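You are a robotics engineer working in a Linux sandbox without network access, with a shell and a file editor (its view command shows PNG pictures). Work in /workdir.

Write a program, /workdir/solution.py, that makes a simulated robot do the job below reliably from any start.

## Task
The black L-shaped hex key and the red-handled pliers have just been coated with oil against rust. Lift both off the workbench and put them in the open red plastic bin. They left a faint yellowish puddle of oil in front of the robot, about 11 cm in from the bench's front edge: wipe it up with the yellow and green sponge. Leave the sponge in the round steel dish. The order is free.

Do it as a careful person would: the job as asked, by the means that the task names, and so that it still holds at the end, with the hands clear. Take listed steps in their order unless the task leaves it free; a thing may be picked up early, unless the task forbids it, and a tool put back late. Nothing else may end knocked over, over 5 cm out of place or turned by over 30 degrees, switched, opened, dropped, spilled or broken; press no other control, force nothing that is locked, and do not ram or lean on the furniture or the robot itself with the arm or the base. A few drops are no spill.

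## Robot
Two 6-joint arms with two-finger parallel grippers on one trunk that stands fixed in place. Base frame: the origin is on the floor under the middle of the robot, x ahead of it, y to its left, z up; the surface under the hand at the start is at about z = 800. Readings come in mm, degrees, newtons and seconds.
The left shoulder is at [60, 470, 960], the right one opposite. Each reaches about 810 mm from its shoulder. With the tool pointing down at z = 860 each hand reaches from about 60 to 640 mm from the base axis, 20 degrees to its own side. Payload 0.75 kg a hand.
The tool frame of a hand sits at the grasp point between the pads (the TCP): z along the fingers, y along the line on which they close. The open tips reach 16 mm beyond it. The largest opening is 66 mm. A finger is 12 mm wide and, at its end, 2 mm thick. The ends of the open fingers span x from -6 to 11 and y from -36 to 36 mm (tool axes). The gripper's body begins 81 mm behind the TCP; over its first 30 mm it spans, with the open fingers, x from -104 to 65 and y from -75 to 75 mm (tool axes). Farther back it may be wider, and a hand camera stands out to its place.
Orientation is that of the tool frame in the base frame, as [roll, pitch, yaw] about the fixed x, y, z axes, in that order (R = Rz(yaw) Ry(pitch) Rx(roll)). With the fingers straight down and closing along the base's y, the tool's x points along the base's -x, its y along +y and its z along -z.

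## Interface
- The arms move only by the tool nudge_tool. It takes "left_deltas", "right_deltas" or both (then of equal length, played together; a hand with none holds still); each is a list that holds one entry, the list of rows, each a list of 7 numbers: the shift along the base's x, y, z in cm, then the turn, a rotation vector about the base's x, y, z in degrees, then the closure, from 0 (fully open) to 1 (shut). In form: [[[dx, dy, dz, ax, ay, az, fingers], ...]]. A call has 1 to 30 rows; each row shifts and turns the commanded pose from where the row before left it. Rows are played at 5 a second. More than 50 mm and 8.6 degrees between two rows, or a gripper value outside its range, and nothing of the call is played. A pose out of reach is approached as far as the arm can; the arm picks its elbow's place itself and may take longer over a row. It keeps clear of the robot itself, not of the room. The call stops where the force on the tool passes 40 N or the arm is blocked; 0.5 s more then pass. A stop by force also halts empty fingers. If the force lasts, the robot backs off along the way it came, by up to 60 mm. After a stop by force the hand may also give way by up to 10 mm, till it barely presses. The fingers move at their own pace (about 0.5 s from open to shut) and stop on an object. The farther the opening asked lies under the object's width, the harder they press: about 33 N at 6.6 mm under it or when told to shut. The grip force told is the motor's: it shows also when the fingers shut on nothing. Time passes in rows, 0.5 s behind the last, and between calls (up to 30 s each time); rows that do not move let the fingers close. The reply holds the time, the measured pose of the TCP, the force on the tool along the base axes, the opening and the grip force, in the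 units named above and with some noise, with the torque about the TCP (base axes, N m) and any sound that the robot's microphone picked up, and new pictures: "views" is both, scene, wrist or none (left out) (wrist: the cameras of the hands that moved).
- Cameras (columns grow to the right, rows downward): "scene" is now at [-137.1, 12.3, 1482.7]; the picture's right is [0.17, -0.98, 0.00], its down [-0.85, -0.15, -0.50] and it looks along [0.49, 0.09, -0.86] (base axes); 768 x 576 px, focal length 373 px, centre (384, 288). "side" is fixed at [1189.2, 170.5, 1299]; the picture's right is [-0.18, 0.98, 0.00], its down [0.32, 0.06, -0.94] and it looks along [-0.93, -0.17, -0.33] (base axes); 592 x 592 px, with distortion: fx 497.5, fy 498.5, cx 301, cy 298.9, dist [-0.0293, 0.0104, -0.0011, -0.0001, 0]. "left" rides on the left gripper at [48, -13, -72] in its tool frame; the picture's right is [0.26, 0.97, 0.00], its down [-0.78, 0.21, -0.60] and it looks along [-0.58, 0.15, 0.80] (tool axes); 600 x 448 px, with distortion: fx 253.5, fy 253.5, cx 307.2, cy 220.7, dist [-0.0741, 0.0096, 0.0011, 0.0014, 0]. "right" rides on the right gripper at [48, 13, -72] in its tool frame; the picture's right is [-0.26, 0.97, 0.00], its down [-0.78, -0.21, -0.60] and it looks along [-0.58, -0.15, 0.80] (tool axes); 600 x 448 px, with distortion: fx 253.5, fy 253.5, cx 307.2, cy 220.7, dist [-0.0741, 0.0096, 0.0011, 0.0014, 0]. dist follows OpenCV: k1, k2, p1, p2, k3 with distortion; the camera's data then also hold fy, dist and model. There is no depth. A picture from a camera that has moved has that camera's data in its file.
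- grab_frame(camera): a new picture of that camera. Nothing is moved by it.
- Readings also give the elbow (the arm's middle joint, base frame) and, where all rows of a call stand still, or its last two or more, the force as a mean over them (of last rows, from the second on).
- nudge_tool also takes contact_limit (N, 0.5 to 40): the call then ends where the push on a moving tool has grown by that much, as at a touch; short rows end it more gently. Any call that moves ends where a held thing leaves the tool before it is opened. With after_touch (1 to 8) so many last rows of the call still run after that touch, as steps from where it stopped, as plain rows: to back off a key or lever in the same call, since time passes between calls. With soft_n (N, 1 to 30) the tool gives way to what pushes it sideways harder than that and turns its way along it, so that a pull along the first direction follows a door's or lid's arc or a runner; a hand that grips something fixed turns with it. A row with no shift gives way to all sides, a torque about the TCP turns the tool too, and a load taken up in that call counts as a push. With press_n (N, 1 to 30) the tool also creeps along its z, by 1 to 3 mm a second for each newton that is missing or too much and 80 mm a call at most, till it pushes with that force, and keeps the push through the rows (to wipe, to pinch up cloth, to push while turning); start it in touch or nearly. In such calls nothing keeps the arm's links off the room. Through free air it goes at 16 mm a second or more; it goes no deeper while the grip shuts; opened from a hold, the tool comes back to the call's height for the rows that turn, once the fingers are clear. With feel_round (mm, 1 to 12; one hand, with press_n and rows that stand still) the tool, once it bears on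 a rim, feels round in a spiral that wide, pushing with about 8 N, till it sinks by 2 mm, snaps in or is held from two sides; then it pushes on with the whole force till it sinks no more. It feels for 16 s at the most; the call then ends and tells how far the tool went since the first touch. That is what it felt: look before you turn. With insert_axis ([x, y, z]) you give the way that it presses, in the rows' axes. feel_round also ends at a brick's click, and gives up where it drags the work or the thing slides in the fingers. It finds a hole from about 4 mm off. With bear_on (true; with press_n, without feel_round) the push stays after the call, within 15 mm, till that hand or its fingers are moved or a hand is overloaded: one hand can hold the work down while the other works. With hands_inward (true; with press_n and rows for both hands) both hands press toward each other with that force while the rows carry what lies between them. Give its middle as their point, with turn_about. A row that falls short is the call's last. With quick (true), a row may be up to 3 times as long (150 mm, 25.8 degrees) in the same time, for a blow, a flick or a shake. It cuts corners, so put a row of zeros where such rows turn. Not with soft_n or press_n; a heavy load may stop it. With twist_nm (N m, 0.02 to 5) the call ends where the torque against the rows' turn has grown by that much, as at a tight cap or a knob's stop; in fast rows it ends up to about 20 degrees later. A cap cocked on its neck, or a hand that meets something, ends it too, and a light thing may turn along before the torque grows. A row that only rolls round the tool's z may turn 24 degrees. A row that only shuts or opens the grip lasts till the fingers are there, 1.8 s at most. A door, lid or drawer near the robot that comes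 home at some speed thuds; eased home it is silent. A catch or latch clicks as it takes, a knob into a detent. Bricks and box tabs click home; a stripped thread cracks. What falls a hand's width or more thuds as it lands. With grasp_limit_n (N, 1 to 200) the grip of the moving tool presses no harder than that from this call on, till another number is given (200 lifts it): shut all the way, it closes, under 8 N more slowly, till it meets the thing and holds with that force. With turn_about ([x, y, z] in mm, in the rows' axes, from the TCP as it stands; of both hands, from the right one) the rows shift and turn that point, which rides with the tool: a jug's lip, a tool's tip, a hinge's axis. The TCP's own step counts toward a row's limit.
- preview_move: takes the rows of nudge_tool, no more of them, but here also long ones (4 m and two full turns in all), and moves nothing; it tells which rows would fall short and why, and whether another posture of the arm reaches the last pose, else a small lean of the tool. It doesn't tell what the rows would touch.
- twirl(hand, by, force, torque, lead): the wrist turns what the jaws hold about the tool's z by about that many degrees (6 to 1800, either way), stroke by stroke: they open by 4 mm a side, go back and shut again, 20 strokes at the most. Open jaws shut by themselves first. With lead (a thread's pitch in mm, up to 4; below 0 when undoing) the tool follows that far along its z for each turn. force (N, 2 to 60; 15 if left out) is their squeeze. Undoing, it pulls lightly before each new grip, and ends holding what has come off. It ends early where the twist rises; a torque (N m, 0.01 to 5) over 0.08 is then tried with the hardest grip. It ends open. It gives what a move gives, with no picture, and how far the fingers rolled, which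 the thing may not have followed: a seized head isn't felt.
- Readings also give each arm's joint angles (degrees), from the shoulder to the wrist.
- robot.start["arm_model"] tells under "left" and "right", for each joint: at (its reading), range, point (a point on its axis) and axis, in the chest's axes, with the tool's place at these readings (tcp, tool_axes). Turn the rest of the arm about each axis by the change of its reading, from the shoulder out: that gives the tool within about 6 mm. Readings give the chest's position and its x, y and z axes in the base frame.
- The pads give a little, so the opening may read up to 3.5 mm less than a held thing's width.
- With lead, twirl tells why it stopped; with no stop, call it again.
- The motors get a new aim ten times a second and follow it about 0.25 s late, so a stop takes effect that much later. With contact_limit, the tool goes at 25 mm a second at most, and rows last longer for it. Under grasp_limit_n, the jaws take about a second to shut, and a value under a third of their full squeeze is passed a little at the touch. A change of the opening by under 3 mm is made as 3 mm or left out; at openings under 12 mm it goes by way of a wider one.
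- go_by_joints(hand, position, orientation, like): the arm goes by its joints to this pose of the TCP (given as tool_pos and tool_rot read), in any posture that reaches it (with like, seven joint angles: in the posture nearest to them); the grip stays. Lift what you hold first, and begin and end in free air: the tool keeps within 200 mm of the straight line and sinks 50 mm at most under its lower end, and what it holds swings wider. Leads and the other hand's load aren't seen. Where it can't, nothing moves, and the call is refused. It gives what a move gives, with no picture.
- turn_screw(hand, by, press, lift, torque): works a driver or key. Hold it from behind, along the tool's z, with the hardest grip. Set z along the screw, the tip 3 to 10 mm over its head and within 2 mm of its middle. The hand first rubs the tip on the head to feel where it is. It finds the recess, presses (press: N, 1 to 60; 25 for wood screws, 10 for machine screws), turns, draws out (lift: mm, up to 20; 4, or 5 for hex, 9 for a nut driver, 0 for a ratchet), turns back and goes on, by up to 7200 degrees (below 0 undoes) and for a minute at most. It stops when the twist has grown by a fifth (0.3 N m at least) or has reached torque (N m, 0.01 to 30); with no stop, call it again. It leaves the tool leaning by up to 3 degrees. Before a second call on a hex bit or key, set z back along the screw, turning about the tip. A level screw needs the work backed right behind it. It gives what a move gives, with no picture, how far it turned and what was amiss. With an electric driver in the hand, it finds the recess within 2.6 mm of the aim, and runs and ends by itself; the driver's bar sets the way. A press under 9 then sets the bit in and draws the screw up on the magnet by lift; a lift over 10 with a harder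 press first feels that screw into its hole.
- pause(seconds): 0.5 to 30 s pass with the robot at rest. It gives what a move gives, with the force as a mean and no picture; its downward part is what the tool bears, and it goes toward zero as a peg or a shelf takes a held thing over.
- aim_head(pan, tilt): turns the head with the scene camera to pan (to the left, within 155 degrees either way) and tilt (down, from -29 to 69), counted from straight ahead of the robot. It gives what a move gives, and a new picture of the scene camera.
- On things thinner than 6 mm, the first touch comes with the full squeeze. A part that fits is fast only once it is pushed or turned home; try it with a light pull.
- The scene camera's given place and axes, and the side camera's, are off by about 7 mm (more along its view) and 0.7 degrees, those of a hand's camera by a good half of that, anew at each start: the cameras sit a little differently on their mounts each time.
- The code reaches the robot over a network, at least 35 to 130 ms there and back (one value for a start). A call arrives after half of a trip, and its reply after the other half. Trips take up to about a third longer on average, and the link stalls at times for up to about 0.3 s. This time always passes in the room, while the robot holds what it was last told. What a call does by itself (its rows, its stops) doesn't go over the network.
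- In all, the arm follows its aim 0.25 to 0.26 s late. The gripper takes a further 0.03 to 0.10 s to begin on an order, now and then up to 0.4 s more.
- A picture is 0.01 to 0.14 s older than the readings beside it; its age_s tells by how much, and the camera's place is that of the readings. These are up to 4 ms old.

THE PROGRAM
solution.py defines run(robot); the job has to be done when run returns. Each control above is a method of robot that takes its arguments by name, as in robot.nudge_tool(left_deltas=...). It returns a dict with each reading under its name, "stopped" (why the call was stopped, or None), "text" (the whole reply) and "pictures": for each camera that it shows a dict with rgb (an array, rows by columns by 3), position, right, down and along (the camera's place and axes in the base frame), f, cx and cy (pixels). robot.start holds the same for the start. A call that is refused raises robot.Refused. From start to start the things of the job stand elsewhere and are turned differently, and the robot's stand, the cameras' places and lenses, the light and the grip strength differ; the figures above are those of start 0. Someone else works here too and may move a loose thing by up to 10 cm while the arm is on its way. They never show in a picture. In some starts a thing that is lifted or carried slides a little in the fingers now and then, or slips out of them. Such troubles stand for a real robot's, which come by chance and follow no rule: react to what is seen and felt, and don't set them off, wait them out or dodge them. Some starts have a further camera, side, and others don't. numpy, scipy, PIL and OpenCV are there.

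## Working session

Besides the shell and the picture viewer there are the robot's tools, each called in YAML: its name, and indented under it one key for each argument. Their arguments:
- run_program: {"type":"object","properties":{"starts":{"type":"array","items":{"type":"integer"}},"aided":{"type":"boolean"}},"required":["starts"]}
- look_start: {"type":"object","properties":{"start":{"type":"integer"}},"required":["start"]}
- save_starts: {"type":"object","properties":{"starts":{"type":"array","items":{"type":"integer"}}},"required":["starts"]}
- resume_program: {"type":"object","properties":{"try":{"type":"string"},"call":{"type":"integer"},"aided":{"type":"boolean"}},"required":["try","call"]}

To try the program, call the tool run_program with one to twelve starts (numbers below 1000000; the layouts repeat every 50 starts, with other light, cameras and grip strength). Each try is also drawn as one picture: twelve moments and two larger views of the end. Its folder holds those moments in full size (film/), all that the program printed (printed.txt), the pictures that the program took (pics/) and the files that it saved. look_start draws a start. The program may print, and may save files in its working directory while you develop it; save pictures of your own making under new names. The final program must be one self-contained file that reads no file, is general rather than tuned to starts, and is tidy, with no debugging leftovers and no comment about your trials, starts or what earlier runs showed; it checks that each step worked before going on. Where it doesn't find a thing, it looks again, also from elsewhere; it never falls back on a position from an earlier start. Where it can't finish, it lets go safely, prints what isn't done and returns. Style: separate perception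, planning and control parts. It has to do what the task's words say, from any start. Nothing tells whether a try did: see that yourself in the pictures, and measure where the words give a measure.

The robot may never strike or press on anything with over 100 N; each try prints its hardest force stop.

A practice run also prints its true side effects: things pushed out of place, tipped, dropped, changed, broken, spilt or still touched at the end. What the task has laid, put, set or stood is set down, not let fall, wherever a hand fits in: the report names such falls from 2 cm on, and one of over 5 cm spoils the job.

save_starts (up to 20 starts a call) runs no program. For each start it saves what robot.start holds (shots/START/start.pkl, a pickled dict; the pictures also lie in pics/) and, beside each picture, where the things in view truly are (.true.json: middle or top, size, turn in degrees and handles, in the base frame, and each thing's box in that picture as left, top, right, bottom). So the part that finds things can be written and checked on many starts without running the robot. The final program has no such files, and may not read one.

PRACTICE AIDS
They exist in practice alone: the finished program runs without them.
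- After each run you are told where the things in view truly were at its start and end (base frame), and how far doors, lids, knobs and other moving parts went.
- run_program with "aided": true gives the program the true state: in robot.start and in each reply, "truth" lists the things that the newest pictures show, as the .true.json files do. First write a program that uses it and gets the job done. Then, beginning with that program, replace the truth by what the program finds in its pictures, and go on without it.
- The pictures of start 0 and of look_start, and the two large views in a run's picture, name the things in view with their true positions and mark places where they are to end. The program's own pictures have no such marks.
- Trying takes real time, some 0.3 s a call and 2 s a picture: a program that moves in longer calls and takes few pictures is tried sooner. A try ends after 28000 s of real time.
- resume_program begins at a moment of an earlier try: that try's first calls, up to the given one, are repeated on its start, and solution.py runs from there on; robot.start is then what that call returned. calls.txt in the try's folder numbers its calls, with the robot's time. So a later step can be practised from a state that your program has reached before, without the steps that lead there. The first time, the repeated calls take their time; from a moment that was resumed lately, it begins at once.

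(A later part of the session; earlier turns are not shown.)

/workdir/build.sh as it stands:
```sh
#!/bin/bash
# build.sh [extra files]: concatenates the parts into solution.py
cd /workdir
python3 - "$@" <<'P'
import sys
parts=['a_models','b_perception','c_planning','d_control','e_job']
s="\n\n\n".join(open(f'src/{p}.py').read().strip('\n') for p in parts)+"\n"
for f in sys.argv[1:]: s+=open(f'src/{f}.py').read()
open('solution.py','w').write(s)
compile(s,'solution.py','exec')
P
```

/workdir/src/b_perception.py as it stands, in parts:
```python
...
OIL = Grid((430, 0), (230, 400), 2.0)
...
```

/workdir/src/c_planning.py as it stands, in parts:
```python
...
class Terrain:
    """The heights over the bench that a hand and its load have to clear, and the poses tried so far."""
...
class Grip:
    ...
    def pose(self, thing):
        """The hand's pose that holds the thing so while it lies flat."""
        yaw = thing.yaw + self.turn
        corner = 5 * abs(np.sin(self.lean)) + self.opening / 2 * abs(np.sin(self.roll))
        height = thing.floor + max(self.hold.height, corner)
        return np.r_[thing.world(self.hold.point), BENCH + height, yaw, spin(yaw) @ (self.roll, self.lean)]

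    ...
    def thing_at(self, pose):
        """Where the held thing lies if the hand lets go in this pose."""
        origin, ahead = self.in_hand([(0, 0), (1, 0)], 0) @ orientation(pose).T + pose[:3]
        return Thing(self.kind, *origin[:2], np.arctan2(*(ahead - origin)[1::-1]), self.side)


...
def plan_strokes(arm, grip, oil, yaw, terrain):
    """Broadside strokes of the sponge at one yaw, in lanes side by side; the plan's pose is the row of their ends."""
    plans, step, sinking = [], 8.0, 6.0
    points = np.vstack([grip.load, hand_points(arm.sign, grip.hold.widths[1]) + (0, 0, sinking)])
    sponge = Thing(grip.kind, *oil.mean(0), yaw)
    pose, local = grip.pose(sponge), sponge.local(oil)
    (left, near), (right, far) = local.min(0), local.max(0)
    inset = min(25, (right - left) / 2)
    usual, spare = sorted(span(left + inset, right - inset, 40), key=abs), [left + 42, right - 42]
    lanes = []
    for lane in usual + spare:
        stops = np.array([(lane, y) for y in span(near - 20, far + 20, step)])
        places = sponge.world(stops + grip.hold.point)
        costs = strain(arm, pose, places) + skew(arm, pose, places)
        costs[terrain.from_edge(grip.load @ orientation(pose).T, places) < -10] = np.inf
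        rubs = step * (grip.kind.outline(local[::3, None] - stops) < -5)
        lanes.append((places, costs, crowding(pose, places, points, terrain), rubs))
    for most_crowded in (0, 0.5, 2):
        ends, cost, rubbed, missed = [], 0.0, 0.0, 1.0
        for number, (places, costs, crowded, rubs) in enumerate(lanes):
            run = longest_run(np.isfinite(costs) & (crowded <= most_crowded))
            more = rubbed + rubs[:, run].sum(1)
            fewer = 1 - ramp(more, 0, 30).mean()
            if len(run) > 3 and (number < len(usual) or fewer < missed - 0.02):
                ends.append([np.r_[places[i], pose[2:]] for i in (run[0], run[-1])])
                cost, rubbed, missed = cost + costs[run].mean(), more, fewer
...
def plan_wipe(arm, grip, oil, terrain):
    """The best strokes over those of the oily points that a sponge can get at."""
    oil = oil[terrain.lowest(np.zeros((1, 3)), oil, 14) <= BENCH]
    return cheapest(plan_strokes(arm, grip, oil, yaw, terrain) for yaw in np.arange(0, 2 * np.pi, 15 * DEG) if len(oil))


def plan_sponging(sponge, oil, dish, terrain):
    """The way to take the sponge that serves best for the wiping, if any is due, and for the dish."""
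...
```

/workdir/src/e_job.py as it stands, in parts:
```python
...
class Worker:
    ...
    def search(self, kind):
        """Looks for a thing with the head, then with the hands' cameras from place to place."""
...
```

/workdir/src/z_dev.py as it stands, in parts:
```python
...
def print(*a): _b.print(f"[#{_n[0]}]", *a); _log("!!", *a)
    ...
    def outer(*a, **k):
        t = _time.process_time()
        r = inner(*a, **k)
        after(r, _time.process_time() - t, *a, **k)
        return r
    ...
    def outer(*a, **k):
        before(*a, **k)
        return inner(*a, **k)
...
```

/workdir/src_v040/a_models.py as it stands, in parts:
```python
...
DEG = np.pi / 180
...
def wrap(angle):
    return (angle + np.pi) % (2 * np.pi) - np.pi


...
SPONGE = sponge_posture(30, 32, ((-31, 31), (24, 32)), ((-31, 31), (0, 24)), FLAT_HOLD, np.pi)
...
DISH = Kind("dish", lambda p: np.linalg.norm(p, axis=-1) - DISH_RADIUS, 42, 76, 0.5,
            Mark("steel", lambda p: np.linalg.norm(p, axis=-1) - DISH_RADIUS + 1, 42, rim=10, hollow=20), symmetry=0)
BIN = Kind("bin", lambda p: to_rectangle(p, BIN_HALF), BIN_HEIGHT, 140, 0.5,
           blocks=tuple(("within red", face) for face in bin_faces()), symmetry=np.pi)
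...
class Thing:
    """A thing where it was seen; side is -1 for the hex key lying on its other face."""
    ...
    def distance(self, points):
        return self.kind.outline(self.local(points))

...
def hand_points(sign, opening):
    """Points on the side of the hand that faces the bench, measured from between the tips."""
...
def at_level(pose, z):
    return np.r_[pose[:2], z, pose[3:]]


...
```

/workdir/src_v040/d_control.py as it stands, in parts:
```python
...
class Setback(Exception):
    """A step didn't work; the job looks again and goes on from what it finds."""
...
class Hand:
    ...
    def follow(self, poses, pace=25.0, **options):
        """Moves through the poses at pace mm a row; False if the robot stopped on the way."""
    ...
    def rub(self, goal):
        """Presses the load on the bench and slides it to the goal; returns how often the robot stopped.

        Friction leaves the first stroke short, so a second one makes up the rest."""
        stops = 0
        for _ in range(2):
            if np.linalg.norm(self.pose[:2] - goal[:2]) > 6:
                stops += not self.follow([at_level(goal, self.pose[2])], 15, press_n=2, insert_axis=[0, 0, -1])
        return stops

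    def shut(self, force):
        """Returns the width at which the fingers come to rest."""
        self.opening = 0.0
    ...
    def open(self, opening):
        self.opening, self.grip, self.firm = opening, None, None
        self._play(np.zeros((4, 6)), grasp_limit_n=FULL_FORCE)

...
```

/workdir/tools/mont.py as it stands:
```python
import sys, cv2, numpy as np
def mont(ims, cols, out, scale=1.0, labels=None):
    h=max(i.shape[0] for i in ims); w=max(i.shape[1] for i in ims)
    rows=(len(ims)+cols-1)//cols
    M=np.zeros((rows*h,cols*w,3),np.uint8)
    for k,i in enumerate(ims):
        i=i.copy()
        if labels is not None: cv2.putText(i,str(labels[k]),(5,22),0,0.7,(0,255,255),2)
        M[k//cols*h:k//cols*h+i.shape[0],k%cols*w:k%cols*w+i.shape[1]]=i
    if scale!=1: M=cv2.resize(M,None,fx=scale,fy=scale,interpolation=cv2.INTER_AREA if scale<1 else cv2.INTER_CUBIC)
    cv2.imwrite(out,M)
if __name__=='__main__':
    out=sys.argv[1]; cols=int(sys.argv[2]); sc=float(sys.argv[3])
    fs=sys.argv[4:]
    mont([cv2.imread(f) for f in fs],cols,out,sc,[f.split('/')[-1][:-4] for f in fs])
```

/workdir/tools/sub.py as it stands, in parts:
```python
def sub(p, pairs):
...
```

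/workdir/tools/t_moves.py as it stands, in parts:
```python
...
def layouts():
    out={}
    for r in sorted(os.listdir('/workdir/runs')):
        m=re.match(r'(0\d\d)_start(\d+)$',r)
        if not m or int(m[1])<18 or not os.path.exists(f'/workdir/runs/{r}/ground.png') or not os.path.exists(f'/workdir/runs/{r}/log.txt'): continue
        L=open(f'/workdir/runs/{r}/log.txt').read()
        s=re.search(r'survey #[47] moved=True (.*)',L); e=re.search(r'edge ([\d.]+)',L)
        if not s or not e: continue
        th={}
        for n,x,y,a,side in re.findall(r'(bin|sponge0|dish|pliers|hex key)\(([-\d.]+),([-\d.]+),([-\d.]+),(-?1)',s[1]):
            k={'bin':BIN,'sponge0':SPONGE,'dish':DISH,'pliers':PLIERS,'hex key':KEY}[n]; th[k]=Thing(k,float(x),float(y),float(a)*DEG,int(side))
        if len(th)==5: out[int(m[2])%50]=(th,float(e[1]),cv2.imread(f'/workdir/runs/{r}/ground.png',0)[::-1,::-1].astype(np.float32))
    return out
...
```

```bash
cd /workdir && sed -n 100,250p runs/045_start42/log.txt | grep -A1 press_n | grep -v "^--" | paste - - | sed -E 's/\{.*\}//' | cut -c1-260 | head -80
```

```text
    #55 t413 right 12 rows [166.2  43.8  -0. ]  -> w 49.9 g 5.2 F [-20.1, -15.0, 6.4]  	      goal [469.5 -47.3 807.6] [105.    7.7   2.1] err [-7.8  5.2 -1.7] [-0.   0.5  0.5]
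    #56 t414 right 1 rows [ 7.7 -5.1 -0. ]  -> w 49.7 g 5.5 F [-20.4, -14.1, 6.2]  	      goal [469.5 -47.3 805.9] [105.    7.7   2.1] err [-0.9  3.1 -0.5] [0.3 0.2 0.3]
    #57 t417 right 12 rows [-165.   -47.4   -0. ]  -> w 42.0 g 5.7 F [14.5, 12.2, 6.5]  	      goal [303.6 -91.8 805.4] [105.    7.7   2.1] err [17.2 -7.5 -1.3] [-1.6 -0.1 -1. ]
    #58 t418 right 2 rows [-17.    7.5   0. ]  -> w 42.0 g 4.8 F [14.0, 1.8, 8.3]  	      goal [303.6 -91.8 804.1] [105.    7.7   2.1] err [ 7.2 -5.5  0. ] [ 0.3 -0.2 -0.8]
    #59 t419 right 2 rows [  1.8 -27.    0. ]  -> w 42.7 g 7.4 F [9.2, 15.8, 6.8]  	      goal [ 312.3 -124.3  804.1] [105.    7.7   2.1] err [-14.9  12.6  -0.1] [1.5 0.3 0.7]
    #60 t420 right 2 rows [ 14.8 -12.4  -0. ]  -> w 42.0 g 5.5 F [-3.1, 12.8, 8.9]  	      goal [ 312.3 -124.3  804. ] [105.    7.7   2.1] err [-9.5  5.5 -0.7] [0.6 0.3 0.8]
    #61 t423 right 12 rows [175.2  39.   -0. ]  -> w 38.9 g 8.5 F [-19.2, -12.8, 6.7]  	      goal [478.2 -79.8 803.3] [105.    7.7   2.1] err [ 0.5 -8.  -0.2] [-0.9 -0.7  0.2]
    #62 t424 right 1 rows [-0.6  7.8  0. ]  -> w 39.1 g 8.5 F [-19.6, -15.7, 8.0]  	      goal [478.2 -79.8 803.1] [105.    7.7   2.1] err [ 4.7 -5.1 -0.1] [-0.6 -0.4 -0.1]
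    #63 t427 right 12 rows [-170.6  -39.4    0. ]  -> w 38.4 g 5.3 F [14.5, 9.1, 3.3]  	      goal [ 312.3 -124.3  803. ] [105.    7.7   2.1] err [13.4 -1.3  0.9] [ 0.   0.2 -1.2]
    #64 t428 right 1 rows [-13.    1.4   0. ]  -> w 38.6 g 7.1 F [15.2, 5.8, 4.6]  	      goal [ 312.3 -124.3  803.9] [105.    7.7   2.1] err [ 2.6 -0.9 -0. ] [ 0.2  0.1 -0.4]
    #65 t429 right 3 rows [  6.2 -31.5   0. ]  -> w 38.9 g 7.7 F [6.9, 15.0, 7.3]  	      goal [ 321.  -156.8  803.9] [105.    7.7   2.1] err [-14.2  12.1  -0.4] [1.  0.4 0.8]
    #66 t430 right 2 rows [ 14.  -11.9  -0. ]  -> w 38.6 g 7.1 F [-0.4, 11.6, 6.4]  	      goal [ 321.  -156.8  803.5] [105.    7.7   2.1] err [-6.6  2.9 -0.5] [0.6 0.3 0.7]
    #67 t433 right 12 rows [172.3  41.7  -0. ]  -> w 35.5 g 9.1 F [-19.3, -11.7, 6.8]  	      goal [ 486.9 -112.3  803. ] [105.    7.7   2.1] err [ 2.5 -8.6  0. ] [-1.4 -0.7  0.3]
    #68 t434 right 1 rows [-2.7  8.4  0. ]  -> w 35.8 g 9.5 F [-15.7, -13.0, 7.1]  	      goal [ 486.9 -112.3  803. ] [105.    7.7   2.1] err [ 4.8 -6.6  0.1] [-0.7 -0.6 -0. ]
    #69 t437 right 12 rows [-170.8  -38.     0. ]  -> w 35.0 g 7.6 F [16.2, 7.3, 4.2]  	      goal [ 321.  -156.8  803.1] [105.    7.7   2.1] err [9.1 1.5 0.4] [ 0.3 -0.1 -0.9]
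    #70 t438 right 1 rows [-8.8 -1.5  0. ]  -> w 35.0 g 7.4 F [15.5, 8.2, 5.2]  	      goal [ 321.  -156.8  803.5] [105.    7.7   2.1] err [ 1.4  0.2 -0. ] [ 0.   0.2 -0.3]
    #71 t440 right 6 rows [-23.  81.  -0.]  -> w 35.5 g 8.8 F [-6.7, -14.0, 3.5]  	      goal [299.3 -75.7 803.5] [105.    7.7   2.1] err [-5.8 -3.8  1.1] [ 0.3 -0.2  0.2]
    #72 t441 right 1 rows [5.8 3.8 0. ]  -> w 35.5 g 8.7 F [-8.4, -12.8, 5.4]  	      goal [299.3 -75.7 804.6] [105.    7.7   2.1] err [-3.2  1.4 -0.6] [-0.1 -0.2  0.5]
    #73 t444 right 12 rows [161.4  41.    0. ]  -> w 37.7 g 8.7 F [-20.6, -17.2, 6.1]  	      goal [457.6 -33.3 804. ] [105.    7.7   2.1] err [-6.2  7.8 -0.2] [0.6 0.6 0.6]
    #74 t445 right 1 rows [ 6.  -7.6 -0. ]  -> w 37.9 g 9.6 F [8.9, 17.9, 11.5]  	      goal [457.6 -33.3 803.8] [105.    7.7   2.1] err [-5.8  7.6 -0.1] [0.3 0.6 0.5]
    #75 t448 right 11 rows [-152.7  -49.8   -0. ]  -> w 37.4 g 8.4 F [11.4, 12.5, 7.9]  	      goal [299.3 -75.7 803.7] [105.    7.7   2.1] err [19.3 -9.4  1. ] [-2.3  0.2 -1.5]
    #76 t449 right 2 rows [-19.    9.5   0. ]  -> w 37.2 g 6.9 F [8.5, 0.7, 5.4]  	      goal [299.3 -75.7 804.7] [105.    7.7   2.1] err [ 5.5 -4.5 -0.6] [ 0.3 -0.1 -0.7]
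    #77 t450 right 1 rows [ -1.  -11.6   0. ]  -> w 37.2 g 7.4 F [10.5, 16.9, 7.7]  	      goal [303.6 -91.8 804.1] [105.    7.7   2.1] err [-8.5  8.3 -0.3] [1.6 0.1 0.3]
    #78 t451 right 1 rows [ 8.5 -8.2 -0. ]  -> w 37.4 g 8.3 F [4.8, 17.8, 7.2]  	      goal [303.6 -91.8 803.8] [105.    7.7   2.1] err [-8.3  4.1 -0.2] [0.4 0.2 0.7]
    #79 t454 right 12 rows [174.1  40.4  -0. ]  -> w 36.0 g 6.5 F [-22.6, -15.1, 7.7]  	      goal [469.5 -47.3 803.6] [105.    7.7   2.1] err [-3.7 -4.8 -0.2] [-0.3 -0.8  0.7]
    #80 t454 right 1 rows [3.5 4.6 0. ]  -> w 36.7 g 9.9 F [-20.0, -17.4, 8.7]  	      goal [469.5 -47.3 803.4] [105.    7.7   2.1] err [ 1.5 -2.6 -0.3] [-0.2 -0.5 -0. ]
    #81 t458 right 12 rows [-167.4  -42.     0. ]  -> w 35.8 g 6.6 F [15.1, 10.7, 4.9]  	      goal [303.6 -91.8 803.1] [105.    7.7   2.1] err [16.3 -3.9  0.9] [-0.5  0.2 -1.1]
    #82 t459 right 2 rows [-16.   4.   0.]  -> w 35.8 g 6.0 F [14.2, 2.6, 6.9]  	      goal [303.6 -91.8 804. ] [105.    7.7   2.1] err [ 5.8 -3.1  0. ] [ 0.1  0.1 -1. ]
    #83 t460 right 2 rows [  3.2 -29.4   0. ]  -> w 36.5 g 10.1 F [7.4, 16.3, 7.4]  	      goal [ 312.3 -124.3  804. ] [105.    7.7   2.1] err [-16.2  12.3  -0.1] [1.1 0.4 0.9]
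    #84 t461 right 2 rows [ 16.  -12.1  -0. ]  -> w 36.0 g 7.8 F [-1.4, 13.1, 10.9]  	      goal [ 312.3 -124.3  803.9] [105.    7.7   2.1] err [-9.4  4.8 -0.7] [0.6 0.6 1. ]
    #85 t464 right 12 rows [175.1  39.8  -0. ]  -> w 37.2 g 7.1 F [-20.8, -12.8, 7.7]  	      goal [478.2 -79.8 803.2] [105.    7.7   2.1] err [ 3.1 -7.7 -0.1] [-0.9 -0.8  0.2]
    #86 t465 right 1 rows [-3.2  7.5  0. ]  -> w 38.4 g 8.8 F [-11.8, -9.8, 8.5]  	      goal [478.2 -79.8 803.1] [105.    7.7   2.1] err [ 4.  -7.1 -0.1] [-0.5 -0.6  0. ]
    #87 t468 right 12 rows [-169.9  -37.5    0. ]  -> w 37.7 g 4.7 F [15.1, 9.9, 4.6]  	      goal [ 312.3 -124.3  803. ] [105.    7.7   2.1] err [11.   0.6  0.9] [-0.1  0.1 -1.2]
    #88 t469 right 1 rows [-10.7  -0.5   0. ]  -> w 37.9 g 6.8 F [12.9, 8.4, 2.4]  	      goal [ 312.3 -124.3  803.9] [105.    7.7   2.1] err [ 0.7 -0.2 -0.3] [ 0.   0.1 -0.3]
    #89 t470 right 3 rows [  8.1 -32.2   0. ]  -> w 38.2 g 8.0 F [5.7, 15.5, 6.2]  	      goal [ 321.  -156.8  803.6] [105.    7.7   2.1] err [-12.   11.4  -0. ] [0.9 0.7 0.9]
    #90 t472 right 2 rows [ 11.8 -11.1  -0. ]  -> w 38.4 g 8.3 F [-2.1, 11.0, 8.7]  	      goal [ 321.  -156.8  803.6] [105.    7.7   2.1] err [-3.5  1.9 -0.4] [-0.1  0.4  0.5]
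    #91 t475 right 12 rows [169.2  42.7  -0. ]  -> w 38.2 g 6.5 F [-19.5, -11.3, 6.3]  	      goal [ 486.9 -112.3  803.2] [105.    7.7   2.1] err [-0.7 -6.7 -0.4] [-0.3 -0.8  0.3]
    #92 t476 right 1 rows [0.6 6.5 0. ]  -> w 39.6 g 8.6 F [-15.6, -11.8, 9.5]  	      goal [ 486.9 -112.3  802.8] [105.    7.7   2.1] err [ 2.3 -5.   0.3] [-0.2 -0.4 -0.1]
    #93 t479 right 12 rows [-168.2  -39.5    0. ]  -> w 38.6 g 6.3 F [15.0, 8.4, 4.8]  	      goal [ 321.  -156.8  803.1] [105.    7.7   2.1] err [12.3 -0.4  0.6] [-0.3  0.1 -1.1]
    #94 t480 right 1 rows [-12.    0.5   0. ]  -> w 38.9 g 6.6 F [14.9, 7.0, 4.1]  	      goal [ 321.  -156.8  803.7] [105.    7.7   2.1] err [ 1.1 -0.5 -0.3] [-0.2  0.2 -0.3]
    #95 t482 right 6 rows [-22.7  81.7  -0. ]  -> w 39.4 g 7.4 F [-4.9, -13.3, 4.3]  	      goal [299.3 -75.7 803.4] [105.    7.7   2.1] err [-5.7 -2.6  0.6] [ 0.2 -0.2  0.2]
    #96 t483 right 1 rows [5.7 2.6 0. ]  -> w 39.4 g 7.7 F [-9.0, -13.7, 6.0]  	      goal [299.3 -75.7 804. ] [105.    7.7   2.1] err [-3.8  1.9 -0.1] [ 0.4 -0.2  0.4]
    #97 t486 right 12 rows [162.   40.5   0. ]  -> w 39.6 g 8.2 F [-20.9, -18.2, 6.9]  	      goal [457.6 -33.3 803.9] [105.    7.7   2.1] err [-8.3  7.7 -0.2] [0.1 0.4 0.6]
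    #98 t487 right 1 rows [ 8.1 -7.6 -0. ]  -> w 39.4 g 7.6 F [-9.8, -4.4, 8.6]  	      goal [457.6 -33.3 803.7] [105.    7.7   2.1] err [-3.1  5.  -0.2] [0.2 0.6 0.5]
    #99 t490 right 11 rows [-155.4  -47.2   -0. ]  -> w 38.6 g 7.6 F [21.2, 2.5, 7.5]  	      goal [299.3 -75.7 803.5] [105.    7.7   2.1] err [ 33.7 -16.8   4.1] [-7.1  0.4 -1.5]
    #100 t491 right 3 rows [-33.7  16.9  -0. ]  -> w 38.6 g 7.7 F [33.5, -11.1, 6.5]  	      goal [299.3 -75.7 807.6] [105.    7.7   2.1] err [ 29.2 -15.9   1. ] [-5.7  0.6 -1. ]
    #101 t492 right 2 rows [-25.   -0.1  -0. ]  -> w 38.6 g 7.4 F [-6.5, -8.2, 2.2] STOP stopped in row 2 (right hand): the force on the tool passed its limit at 40 N (the readings are from after the 	    #102 t494 right 6 rows [0. 0. 0.]  -> w 38.6 g 7.4 F [-
    #103 t495 right 2 rows [-19.7   3.2  -0. ]  -> w 38.6 g 7.7 F [7.8, 7.6, 1.0]  	      goal [303.6 -91.8 811.4] [105.    7.7   2.1] err [ 6.6 -0.  -4.5] [-0.5  0.2 -0.2]
    #104 t498 right 12 rows [159.3  44.5  -0. ]  -> w 41.8 g 7.6 F [-21.6, -15.5, 7.5]  	      goal [469.5 -47.3 806.9] [105.    7.7   2.1] err [-10.3   7.4  -3.2] [0.5 0.7 0.7]
    #105 t499 right 1 rows [10.1 -7.2 -0. ]  -> w 41.8 g 7.2 F [-20.4, -13.1, 6.9]  	      goal [469.5 -47.3 803.7] [105.    7.7   2.1] err [-1.4  4.7 -0.2] [ 0.4  0.5 -0.1]
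    #106 t502 right 12 rows [-164.4  -49.    -0. ]  -> w 38.6 g 6.3 F [17.8, 9.5, 5.7]  	      goal [303.6 -91.8 803.5] [105.    7.7   2.1] err [ 21.  -12.3   0.4] [-2.9 -0.4 -1.2]
    #107 t503 right 2 rows [-20.9  12.2   0. ]  -> w 38.4 g 6.4 F [13.7, -4.4, 12.9]  	      goal [303.6 -91.8 803.9] [105.    7.7   2.1] err [ 6.6 -5.9  0.1] [ 0.4 -0.5 -0.8]
    #108 t504 right 2 rows [  2.4 -26.7   0. ]  -> w 39.1 g 8.8 F [8.1, 15.6, 5.6]  	      goal [ 312.3 -124.3  804. ] [105.    7.7   2.1] err [-18.5  16.1  -0.3] [2.4 0.7 0.9]
    #109 t505 right 2 rows [ 18.4 -15.8  -0. ]  -> w 39.1 g 8.9 F [-1.6, 10.8, 3.4]  	      goal [ 312.3 -124.3  803.7] [105.    7.7   2.1] err [-7.8  5.  -0.4] [0.3 0.5 0.7]
    #110 t508 right 12 rows [173.5  39.6  -0. ]  -> w 37.9 g 7.6 F [-20.1, -13.4, 8.7]  	      goal [478.2 -79.8 803.3] [105.    7.7   2.1] err [ 1.6 -7.8 -0.3] [-0.5 -0.7  0.2]
    #111 t509 right 1 rows [-1.7  7.6  0. ]  -> w 38.4 g 8.9 F [-18.1, -14.6, 4.2]  	      goal [478.2 -79.8 803. ] [105.    7.7   2.1] err [ 4.8 -6.7  0.5] [-0.5 -0.6 -0.2]
    #112 t512 right 12 rows [-170.7  -37.9    0. ]  -> w 37.0 g 6.0 F [15.8, 10.1, 2.6]  	      goal [ 312.3 -124.3  803.5] [105.    7.7   2.1] err [11.2  0.3  0.4] [ 0.1  0.1 -0.8]
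    #113 t513 right 1 rows [-10.9  -0.2   0. ]  -> w 37.2 g 7.2 F [14.5, 7.5, 5.4]  	      goal [ 312.3 -124.3  803.9] [105.    7.7   2.1] err [ 1.6 -0.9 -0.3] [-0.1  0.2 -0.3]
    #114 t514 right 3 rows [  7.2 -31.5  -0. ]  -> w 37.7 g 8.4 F [5.5, 17.1, 3.5]  	      goal [ 321.  -156.8  803.6] [105.    7.7   2.1] err [-13.2  12.4  -0.6] [0.5 0.5 0.7]
    #115 t515 right 2 rows [ 13.  -12.2  -0. ]  -> w 37.9 g 9.8 F [0.2, 15.7, 11.2]  	      goal [ 321.  -156.8  803. ] [105.    7.7   2.1] err [-5.4  2.5  0.1] [0.1 0.3 0.4]
    #116 t518 right 12 rows [171.2  42.   -0. ]  -> w 37.2 g 7.5 F [-17.4, -11.5, 5.9]  	      goal [ 486.9 -112.3  803.1] [105.    7.7   2.1] err [ 2.4 -9.1 -0.1] [-0.  -0.8  0.3]
    #117 t519 right 1 rows [-2.5  8.9  0. ]  -> w 37.7 g 8.3 F [-14.5, -13.7, 9.2]  	      goal [ 486.9 -112.3  803. ] [105.    7.7   2.1] err [ 4.9 -7.5 -0.2] [-0.4 -0.6  0.1]
    #118 t522 right 12 rows [-170.9  -37.1    0. ]  -> w 37.2 g 6.0 F [15.0, 7.9, 3.0]  	      goal [ 321.  -156.8  802.8] [105.    7.7   2.1] err [9.1 2.6 0.8] [-0.  -0.  -1.1]
    #119 t523 right 1 rows [-8.8 -2.6  0. ]  -> w 37.0 g 6.3 F [15.3, 8.4, 3.5]  	      goal [ 321.  -156.8  803.6] [105.    7.7   2.1] err [ 0.7  1.3 -0. ] [ 0.1  0.6 -0.4]
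    #120 t525 right 6 rows [-22.3  80.   -0. ]  -> w 37.4 g 8.0 F [-6.1, -13.8, 3.1]  	      goal [299.3 -75.7 803.6] [105.    7.7   2.1] err [-5.1 -4.2  0.9] [ 0.3 -0.3  0.3]
    #121 t526 right 1 rows [5.1 4.2 0. ]  -> w 37.4 g 7.3 F [-8.3, -13.0, 4.2]  	      goal [299.3 -75.7 804.5] [105.    7.7   2.1] err [-2.6  0.9 -0.7] [ 0.3 -0.3  0.5]
    #122 t529 right 12 rows [160.8  41.5   0. ]  -> w 38.6 g 8.6 F [-18.4, -16.1, 4.3]  	      goal [457.6 -33.3 803.8] [105.    7.7   2.1] err [-7.5  8.3 -0.1] [-0.4  0.5  0.3]
    #123 t530 right 1 rows [ 7.4 -8.1 -0. ]  -> w 38.4 g 8.3 F [-19.1, -13.8, 4.5]  	      goal [457.6 -33.3 803.7] [105.    7.7   2.1] err [-2.4  5.1  0. ] [0.3 0.5 0.1]
    #124 t532 right 11 rows [-155.9  -47.3   -0. ]  -> w 37.9 g 6.3 F [14.9, 11.4, 5.0]  	      goal [299.3 -75.7 803.7] [105.    7.7   2.1] err [ 19.4 -10.7   0.3] [-0.6 -0.4 -1. ]
    #125 t533 right 2 rows [-19.1  10.6   0. ]  -> w 38.2 g 6.8 F [12.8, -0.4, 7.6]  	      goal [299.3 -75.7 804. ] [105.    7.7   2.1] err [ 5.6 -5.6  0. ] [-0.5 -0.7 -0.6]
```

```bash
cd /workdir && cat > tools/t_rub.py <<'E'
import re,glob,numpy as np
rows=[]
for f in sorted(glob.glob('runs/0[2-9]*/log.txt')):
    if int(f[5:8])<28: continue
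    L=open(f).read().splitlines()
    for i,l in enumerate(L):
        if 'press_n' not in l: continue
        g=next((x for x in L[i+1:i+4] if 'goal' in x),None)
        if not g: continue
        m=re.search(r'err \[(.*?)\] \[(.*?)\]',g); e=np.array(m[1].split(),float); a=np.array(m[2].split(),float)
        F=np.array(eval(re.search(r'F (\[.*?\])',l)[1]))
        rows.append((f[5:-8],l.split()[0],np.hypot(*e[:2]),abs(a[0]),np.hypot(*a[1:]),np.hypot(*F[:2]),'STOP' in l,int(l.split()[3])))
A=np.array([r[2:6] for r in rows]); print(len(rows)); 
for q in (50,90,99,99.7,99.9): print(q,np.percentile(A,q,axis=0).round(1))
print('stops',sum(r[6] for r in rows), len({r[0] for r in rows if r[6]}),'of',len({r[0] for r in rows}))
for k in (2,3,5):
    print('by',k)
    for r in sorted([r for r in rows if not r[6]],key=lambda r:-r[k])[:14]: print(r[0],r[1],np.round(r[2:6],1),r[6:])
E
python tools/t_rub.py
```

```text
3092
50 [ 8.4  0.4  0.7 19. ]
90 [23.8  1.1  1.6 24.2]
99 [39.1  1.9  2.5 28.6]
99.7 [50.9  2.3  2.7 30.4]
99.9 [84.8  2.9  2.8 31.9]
stops 24 13 of 61
by 2
036_start122 #455 [51.1  2.   3.1 24.4] (False, 10)
038_start117 #333 [44.3  1.8  2.6 15.7] (False, 10)
036_start122 #443 [43.7  1.8  2.5 19.8] (False, 10)
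036_start122 #432 [43.1  1.6  2.6 14.7] (False, 10)
036_start122 #420 [42.7  1.7  2.9 20.2] (False, 10)
038_start117 #355 [42.6  1.7  2.7 20.8] (False, 10)
028_start15 #311 [42.1  1.6  2.3 24.6] (False, 7)
038_start124 #292 [41.7  1.7  2.5 14.2] (False, 6)
038_start124 #309 [41.6  1.2  2.6 20.4] (False, 6)
028_start15 #293 [41.5  1.6  2.5 23.8] (False, 7)
031_start67 #224 [40.9  2.2  2.7 19.9] (False, 9)
028_start15 #275 [40.8  1.7  2.4 23.6] (False, 7)
036_start122 #394 [40.6  2.   2.6 21. ] (False, 10)
032_start61 #312 [40.1  1.8  2.6 17.5] (False, 6)
by 3
045_start42 #99 [37.7  7.1  1.6 21.3] (False, 11)
045_start42 #100 [33.2  5.7  1.2 35.3] (False, 3)
045_start42 #106 [24.3  2.9  1.3 20.2] (False, 12)
039_start109 #280 [37.9  2.8  2.4 12.7] (False, 11)
031_start74 #283 [38.4  2.4  2.7 16. ] (False, 9)
033_start66 #277 [38.   2.4  2.7 19.4] (False, 4)
045_start42 #108 [24.5  2.4  1.1 17.6] (False, 2)
028_start16 #247 [35.6  2.3  2.6 15.8] (False, 6)
045_start42 #75 [21.5  2.3  1.5 16.9] (False, 11)
028_start11 #326 [38.4  2.2  2.1 20.6] (False, 9)
028_start16 #210 [34.8  2.2  2.3 21. ] (False, 6)
028_start16 #229 [39.1  2.2  2.8 23. ] (False, 6)
028_start16 #241 [31.   2.2  2.1 17. ] (False, 3)
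031_start67 #224 [40.9  2.2  2.7 19.9] (False, 9)
by 5
045_start42 #100 [33.2  5.7  1.2 35.3] (False, 3)
030_start29 #267 [11.   0.1  0.8 32.6] (False, 3)
028_start15 #297 [15.1  0.1  0.8 32.5] (False, 2)
036_start122 #452 [ 4.2  0.1  0.6 32. ] (False, 6)
033_start66 #296 [ 8.7  0.3  0.8 31.7] (False, 5)
028_start15 #279 [14.1  0.3  0.9 31.6] (False, 2)
030_start29 #255 [14.4  0.3  0.8 30.9] (False, 3)
028_start15 #309 [11.5  0.2  0.7 30.5] (False, 4)
030_start29 #296 [ 2.5  0.2  0.2 30.4] (False, 2)
028_start15 #271 [31.5  1.3  2.1 30.4] (False, 6)
044_start253 #234 [12.6  1.7  1.3 30.4] (False, 3)
030_start29 #260 [ 2.1  0.   0.8 30.2] (False, 3)
028_start15 #303 [29.7  1.3  1.6 30.2] (False, 3)
036_start122 #390 [12.3  0.2  0.9 30.2] (False, 3)
```

```bash
cd /workdir && python - <<'E'
import sys; sys.path.insert(0,'tools')
from sub import sub
sub('src/c_planning.py',[
("""    plans, step, sinking = [], 8.0, 6.0
    points = np.vstack([grip.load, hand_points(arm.sign, grip.hold.widths[1]) + (0, 0, sinking)])
""","""    plans, step, hand = [], 8.0, hand_points(arm.sign, grip.hold.widths[1])
    sinking = np.interp(hand[:, 2], (-60, 0), (16, 6))    # the sponge gives, and the wrist nods as it drags
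    points = np.vstack([grip.load, hand + np.outer(sinking, (0, 0, 1))])
"""),
("for most_crowded in (0, 0.5, 2):","for most_crowded in (0, 0.5):")])
sub('src/d_control.py',[
("""            if np.linalg.norm(self.pose[:2] - goal[:2]) > 6:
                stops += not self.follow([at_level(goal, self.pose[2])], 15, press_n=2, insert_axis=[0, 0, -1])
        return stops
""","""            if np.linalg.norm(self.pose[:2] - goal[:2]) > 6:
                stops += not self.follow([at_level(goal, self.pose[2])], 15, press_n=2, insert_axis=[0, 0, -1])
                if not self.stopped and abs(wrap(self.pose[3] - goal[3])) > 4.5 * DEG:
                    raise Setback(f"the {self.arm.name} hand snagged on something")
        return stops
""")])
E
cat > tools/t_cover.py <<'E'
import sys,os,re,time; sys.path.insert(0,'tools')
from dev import *
NEW=open('src/c_planning.py').read()
variants={'v040':open('src_v040/c_planning.py').read(),'new':NEW,'new2':NEW.replace('in (0, 0.5):','in (0, 0.5, 2):')}
def things_before(L,i):
    th={}
    for l in L[:i]:
        if 'survey' in l and 'moved=True' in l or '-> ' in l and 'track' in l:
            part=l.split('->')[-1]
            for m in re.finditer(r'(bin|sponge\d|dish)\(([-\d.]+),([-\d.]+),([-\d.]+)',part):
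                k={'bin':BIN,'dish':DISH}.get(m[1],SPONGE); th[k]=Thing(k,float(m[2]),float(m[3]),float(m[4])*DEG)
    return th
seen=set()
for r in sys.argv[1:]:
    L=open(f'runs/{r}/log.txt').read().splitlines()
    i=next((i for i,l in enumerate(L) if l.startswith('  puddle')),None)
    if i is None: continue
    m=re.search(r'puddle \[(.*?)\] area (\d+)',L[i]); c=np.array(m[1].split(),float); R=np.sqrt(int(m[2])/np.pi)
    th=things_before(L,i); edge=float([l for l in L if l.startswith('  edge')][-1].split()[1])
    if len(th)<3: print(r,'missing'); continue
    gap=min(th[BIN].distance(c),th[DISH].distance(c))
    if gap-R>70: continue
    clutter=cv2.imread(f'runs/{r}/ground.png',0)[::-1,::-1].astype(np.float32)
    d=np.linalg.norm(OIL.points-c,axis=-1); oil=OIL.points[d<R+8]; true=OIL.points[d<R-4]
    terrain=Terrain(edge,clutter,[th[BIN],th[DISH]])
    out=f'{r:14s} R {R:.0f} gap {gap-R:.0f}'
    for name,src in variants.items():
        exec(src,globals()); t0=time.process_time()
        p=plan_sponging(th[SPONGE],oil,th[DISH],terrain)
        if not p: out+=f' | {name} NONE'; continue
        w=plan_wipe(p.arm,p.grip,oil,terrain); cov=np.zeros(len(true))
        for a,b in w.pose:
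            for q in np.linspace(a,b,30): cov+=(p.grip.thing_at(q).distance(true)<-3)*np.linalg.norm(a-b)/30
        out+=f' | {name} {p.arm.name[0]} l{p.grip.lean/DEG:.0f} c{p.cost:.1f} w{w.cost:.1f} n{len(w.pose)} cov {np.mean(cov>10):.2f} {time.process_time()-t0:.0f}s'
    print(out,flush=True)
E
ls runs | awk -F'_start' '$1>=28 && $1<45 {k=$2%50; r[k]=$0} END{for(k in r) print r[k]}' | sort > /tmp/rs; wc -l /tmp/rs; (head -22 /tmp/rs | xargs python tools/t_cover.py > /tmp/c1 2>&1 &) ; tail -n +23 /tmp/rs | xargs timeout 550 python tools/t_cover.py > /tmp/c2 2>&1; cat /tmp/c1 /tmp/c2
```

```text
44 /tmp/rs
028_start15    R 43 gap 50 | v040 r l16 c6.2 w3.6 n3 cov 1.00 4s | new r l-24 c4.9 w2.6 n4 cov 1.00 3s | new2 r l-24 c4.9 w2.6 n4 cov 1.00 3s
039_start163   R 41 gap 64 | v040 r l0 c0.6 w0.1 n3 cov 1.00 9s | new r l8 c1.0 w0.3 n4 cov 1.00 3s | new2 r l8 c1.0 w0.3 n4 cov 1.00 3s
Traceback (most recent call last):
  File "/workdir/tools/t_cover.py", line 15, in <module>
    L=open(f'runs/{r}/log.txt').read().splitlines()
      ~~~~^^^^^^^^^^^^^^^^^^^^^
FileNotFoundError: [Errno 2] No such file or directory: 'runs/040_start30/log.txt'
```

```bash
cd /workdir && ls runs/*/log.txt | cut -d/ -f2 | awk -F'_start' '$1>=24 && $1<45 {k=$2%50; r[k]=$0} END{for(k in r) print r[k]}' | sort > /tmp/rs; wc -l /tmp/rs; sed -i 's/gap-R>70/gap-R>110/' tools/t_cover.py; (head -16 /tmp/rs | xargs python tools/t_cover.py > /tmp/c1 2>&1 &) ; tail -n +17 /tmp/rs | xargs timeout 550 python tools/t_cover.py > /tmp/c2 2>&1; sleep 20; cat /tmp/c1 /tmp/c2
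```

```text
32 /tmp/rs
028_start14    R 44 gap 105 | v040 r l-8 c0.8 w0.1 n3 cov 1.00 9s | new r l-8 c0.8 w0.1 n3 cov 1.00 3s | new2 r l-8 c0.8 w0.1 n3 cov 1.00 3s
028_start15    R 43 gap 50 | v040 r l16 c6.2 w3.6 n3 cov 1.00 4s | new r l-24 c4.9 w2.6 n4 cov 1.00 3s | new2 r l-24 c4.9 w2.6 n4 cov 1.00 3s
029_start21    R 46 gap 108 | v040 r l0 c0.7 w0.2 n3 cov 1.00 5s | new r l-8 c0.8 w0.1 n3 cov 1.00 2s | new2 r l-8 c0.8 w0.1 n3 cov 1.00 2s
031_start60    R 40 gap 41 | v040 r l-16 c3.7 w2.4 n3 cov 1.00 3s | new r l-16 c3.3 w2.1 n4 cov 1.00 3s | new2 r l-16 c3.3 w2.1 n4 cov 1.00 3s
033_start66    R 42 gap 39 | v040 r l-32 c10.7 w7.1 n3 cov 1.00 2s | new r l-24 c6.3 w4.1 n4 cov 1.00 3s | new2 r l-24 c6.3 w4.1 n4 cov 1.00 3s
035_start102   R 43 gap 107 | v040 r l0 c0.6 w0.0 n3 cov 1.00 5s | new r l0 c0.6 w0.0 n3 cov 1.00 2s | new2 r l0 c0.6 w0.0 n3 cov 1.00 2s
036_start127   R 44 gap 102 | v040 r l-8 c1.0 w0.3 n3 cov 1.00 8s | new r l-8 c0.9 w0.2 n4 cov 1.00 3s | new2 r l-8 c0.9 w0.2 n4 cov 1.00 3s
038_start104   R 44 gap 101 | v040 r l-8 c0.9 w0.1 n3 cov 1.00 9s | new r l-8 c1.0 w0.3 n3 cov 1.00 3s | new2 r l-8 c1.0 w0.3 n3 cov 1.00 3s
038_start124   R 40 gap 64 | v040 r l16 c6.5 w4.8 n3 cov 1.00 1s | new r l16 c5.4 w3.7 n4 cov 1.00 2s | new2 r l16 c5.4 w3.7 n4 cov 1.00 2s
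039_start109   R 49 gap 91 | v040 r l0 c0.6 w0.1 n3 cov 1.00 11s | new r l0 c0.6 w0.1 n3 cov 1.00 4s | new2 r l0 c0.6 w0.1 n3 cov 1.00 3s
039_start158   R 45 gap 86 | v040 r l-8 c0.8 w0.1 n3 cov 1.00 8s | new r l-8 c0.8 w0.1 n3 cov 1.00 3s | new2 r l-8 c0.8 w0.1 n3 cov 1.00 3s
039_start163   R 41 gap 64 | v040 r l0 c0.6 w0.1 n3 cov 1.00 7s | new r l8 c1.0 w0.3 n4 cov 1.00 2s | new2 r l8 c1.0 w0.3 n4 cov 1.00 3s
044_start253   R 38 gap 41 | v040 r l-16 c4.0 w2.2 n3 cov 1.00 3s | new r l0 c3.8 w2.8 n3 cov 1.00 2s | new2 r l0 c3.8 w2.8 n3 cov 1.00 2s
044_start42    R 45 gap 65 | v040 r l-16 c1.6 w0.3 n3 cov 1.00 6s | new r l-8 c2.4 w1.6 n4 cov 1.00 3s | new2 r l-8 c2.4 w1.6 n4 cov 1.00 3s
```

```bash
cd /workdir && python tools/t_oil7.py && ./build.sh z_dev z_smear
```

```text
old right pick 2.4 (0, 0) 180.0 8.0 wipe 1.7 255.0 3.7
smear right pick 10.2 (0, 0) 0.0 16.0 wipe 8.9 285.0 6.4
rest no plan
```

View /workdir/view/m.png

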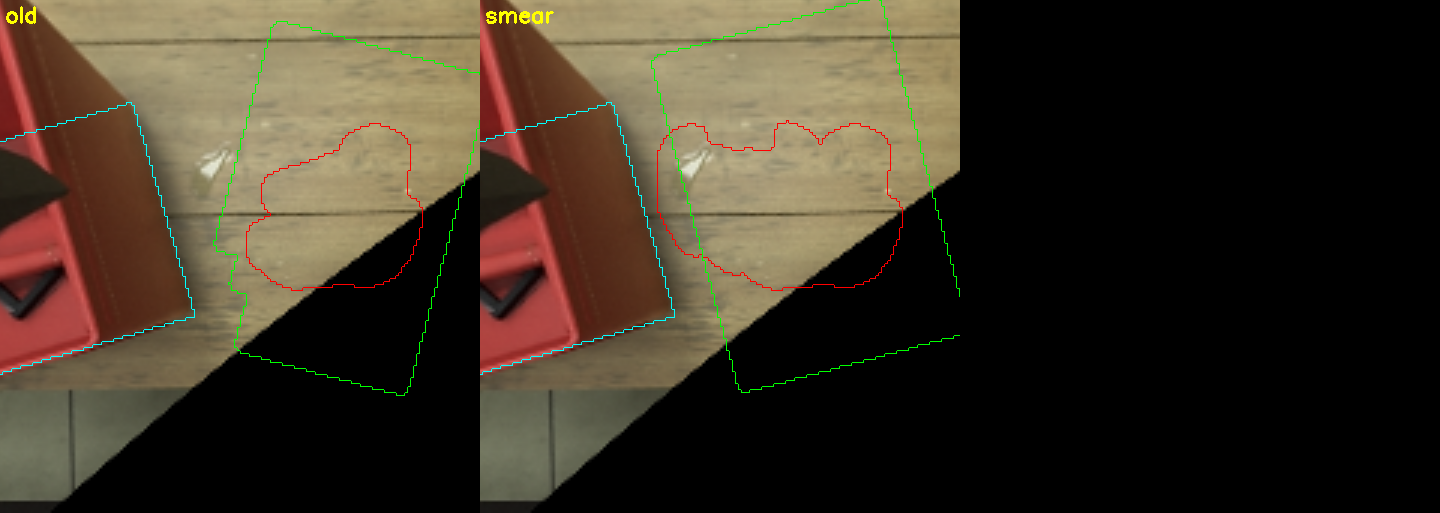

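```bash
cd /workdir && sed -i 's/\[left + 42, right - 42\]/[left + 46, right - 46]/' src/c_planning.py && python tools/t_oil7.py && ./build.sh z_dev z_smear
```

```text
old right pick 2.7 (0, 0) 180.0 -16.0 wipe 1.4 420.0 3.8
smear right pick 7.4 (0, 0) 180.0 16.0 wipe 6.0 285.0 6.2
rest right pick 13.9 (0, 0) 180.0 16.0 wipe 12.5 285.0 0.8
```

View /workdir/view/m.png

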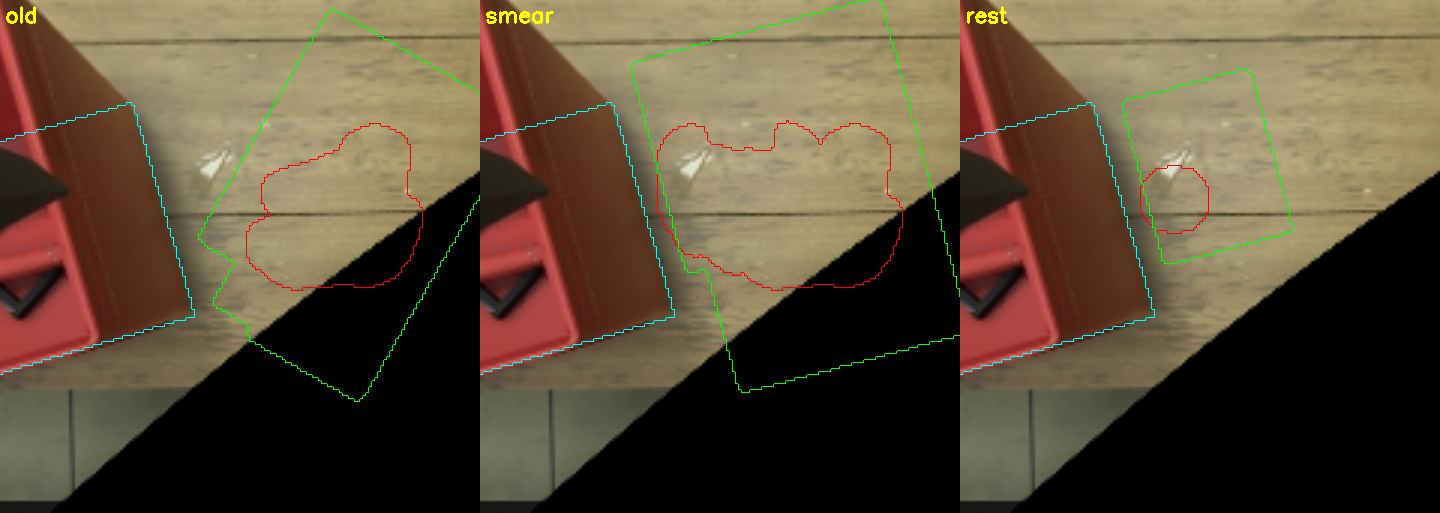

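resume_program:
  try: "042_start42"
  call: 238

```text
start 42: the program ran to its end; ended at 589 s after 174 calls; force stops 0; side effects: none; picture: runs/046_start42/film.png
truly, at the start (base frame, mm): hex key middle [545.0, 52.0, 805.0], turned -62.0 degrees; parts bin middle [356.0, 114.0, 862.0], turned -164.0 degrees; pliers middle [451.0, -138.0, 808.0], turned 0.0 degrees; sponge middle [428.0, -228.0, 816.0]; steel parts dish middle [460.0, -407.0, 821.0], turned 69.0 degrees; new pump inlet nut middle [661.0, -157.0, 937.0], turned to -0.0 degrees (shut 0.0, open 360.0)
truly, at the end (base frame, mm): hex key middle [366.0, 122.0, 809.0], turned -43.0 degrees; parts bin middle [355.0, 115.0, 862.0], turned -165.0 degrees; pliers middle [366.0, 118.0, 817.0], turned 108.0 degrees; sponge middle [464.0, -419.0, 830.0]; steel parts dish middle [460.0, -407.0, 821.0], turned 69.0 degrees; right washer wheel middle [685.0, 387.0, 953.0], turned to 0.0 degrees (shut 0.0, open 360.0)
truly, parts that move: new pump inlet nut turns from 0 (shut) to 360 (open) degrees: -0 at the start, -0 to -0 on the way, -0 at the end; right washer wheel turns from 0 (shut) to 360 (open) degrees: 0 at the start, 0 to 0 on the way, 0 at the end; new pump soap barb slides from 0 (shut) to 0 (open) mm: 0 at the start, 0 to 0 on the way, 0 at the end
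[#171] []
```

```bash
cd /workdir && grep -n "WIPE\|survey\|!!\|STOP\|puddle\|smears\|TAKE\|PUT" runs/046*/log.txt | cut -c1-260; python tools/mont.py view/m.png 2 1 runs/045_start42/top.png runs/046_start42/top.png; python tools/t_rub.py | sed -n '/by 3/,/by 5/p' | head -6
```

```text
6:  survey #5 moved=True bin(356.4,119.8,105.2,1 m0.93 v1.00) sponge0(430.9,-225.0,-32.4,1 m0.81 v1.00) dish(461.5,-403.9,-3.7,1 m0.77 v1.00)
11:  survey #7 moved=False 
12:  puddle [ 375.6 -104.4] area 5748 strength 0.043
13:TAKE right sponge at (0, 0) turn 0 lean -16 roll 0 open 66 cost 6.5 [ 430.9 -225.   809. ] [-32.4  -8.6 -13.5]
19:  survey #11 moved=False 
73:WIPE right cost 5.1 [469.1 -45.7 809. ] [105.   15.5   4.1] [[[469.0, -46.0], [303.0, -90.0]], [[477.0, -77.0], [311.0, -121.0]], [[486.0, -107.0], [320.0, -152.0]], [[466.0, -35.0], [300.0, -80.0]]]
86:  survey #43 moved=False 
93:  survey #46 moved=False 
250:PUT right sponge cost 0.5 [ 461.5 -403.9  823. ] [ 15.    4.1 -15.5]
273:  survey #135 moved=False 
304:  survey #150 moved=False 
347:  survey #169 moved=True bin(356.4,119.8,105.2,1 m0.93 v1.00) sponge0(465.5,-415.1,15.1,1 m0.77 v0.99) dish(461.5,-403.9,-3.7,1 m0.77 v1.00)
348:  smears 0 oil left 0 mm2; film max 0.013 mean -0.004 of 0.043
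349:!! []
by 3
045_start42 #99 [37.7  7.1  1.6 21.3] (False, 11)
045_start42 #100 [33.2  5.7  1.2 35.3] (False, 3)
045_start42 #106 [24.3  2.9  1.3 20.2] (False, 12)
039_start109 #280 [37.9  2.8  2.4 12.7] (False, 11)
031_start74 #283 [38.4  2.4  2.7 16. ] (False, 9)
```

View /workdir/view/m.png

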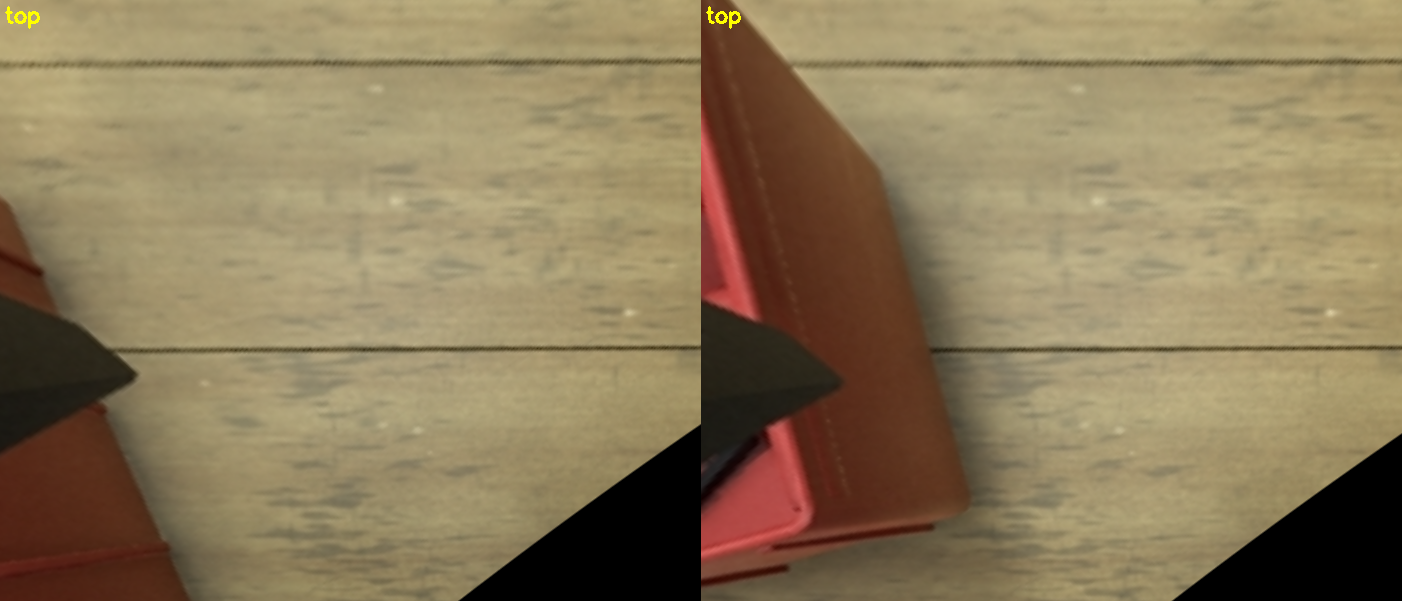

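```bash
cd /workdir && ./build.sh z_dev && awk 'length>120' src/[a-e]_*.py | wc -l; ls runs | sed 's/.*start//' | sort -n | uniq | tr '\n' ' '; cat tools/brief.sh
```

```text
0
0 1 2 3 4 5 6 7 8 9 10 11 12 13 14 15 16 17 18 19 20 21 22 23 24 25 26 27 28 29 30 31 32 33 34 35 36 37 38 39 40 41 42 43 44 52 53 54 55 56 57 58 59 60 61 62 63 66 67 74 75 101 102 103 104 105 106 107 109 111 113 117 118 122 124 125 126 127 153 158 161 163 203 253 #!/bin/bash
for r in "$@"; do for d in /workdir/runs/$r*; do echo "== $(basename $d)"; grep "^TAKE\|^PUT\|^WIPE\|^SEARCH\|^!!\|STOP\|dent -\?1\|oil left\|puddle\|hangs True\|in bin.*False" $d/log.txt | sed 's/(the readings.*//; s/stopped in row//' | cut -c1-${W:-170}; done; done
```

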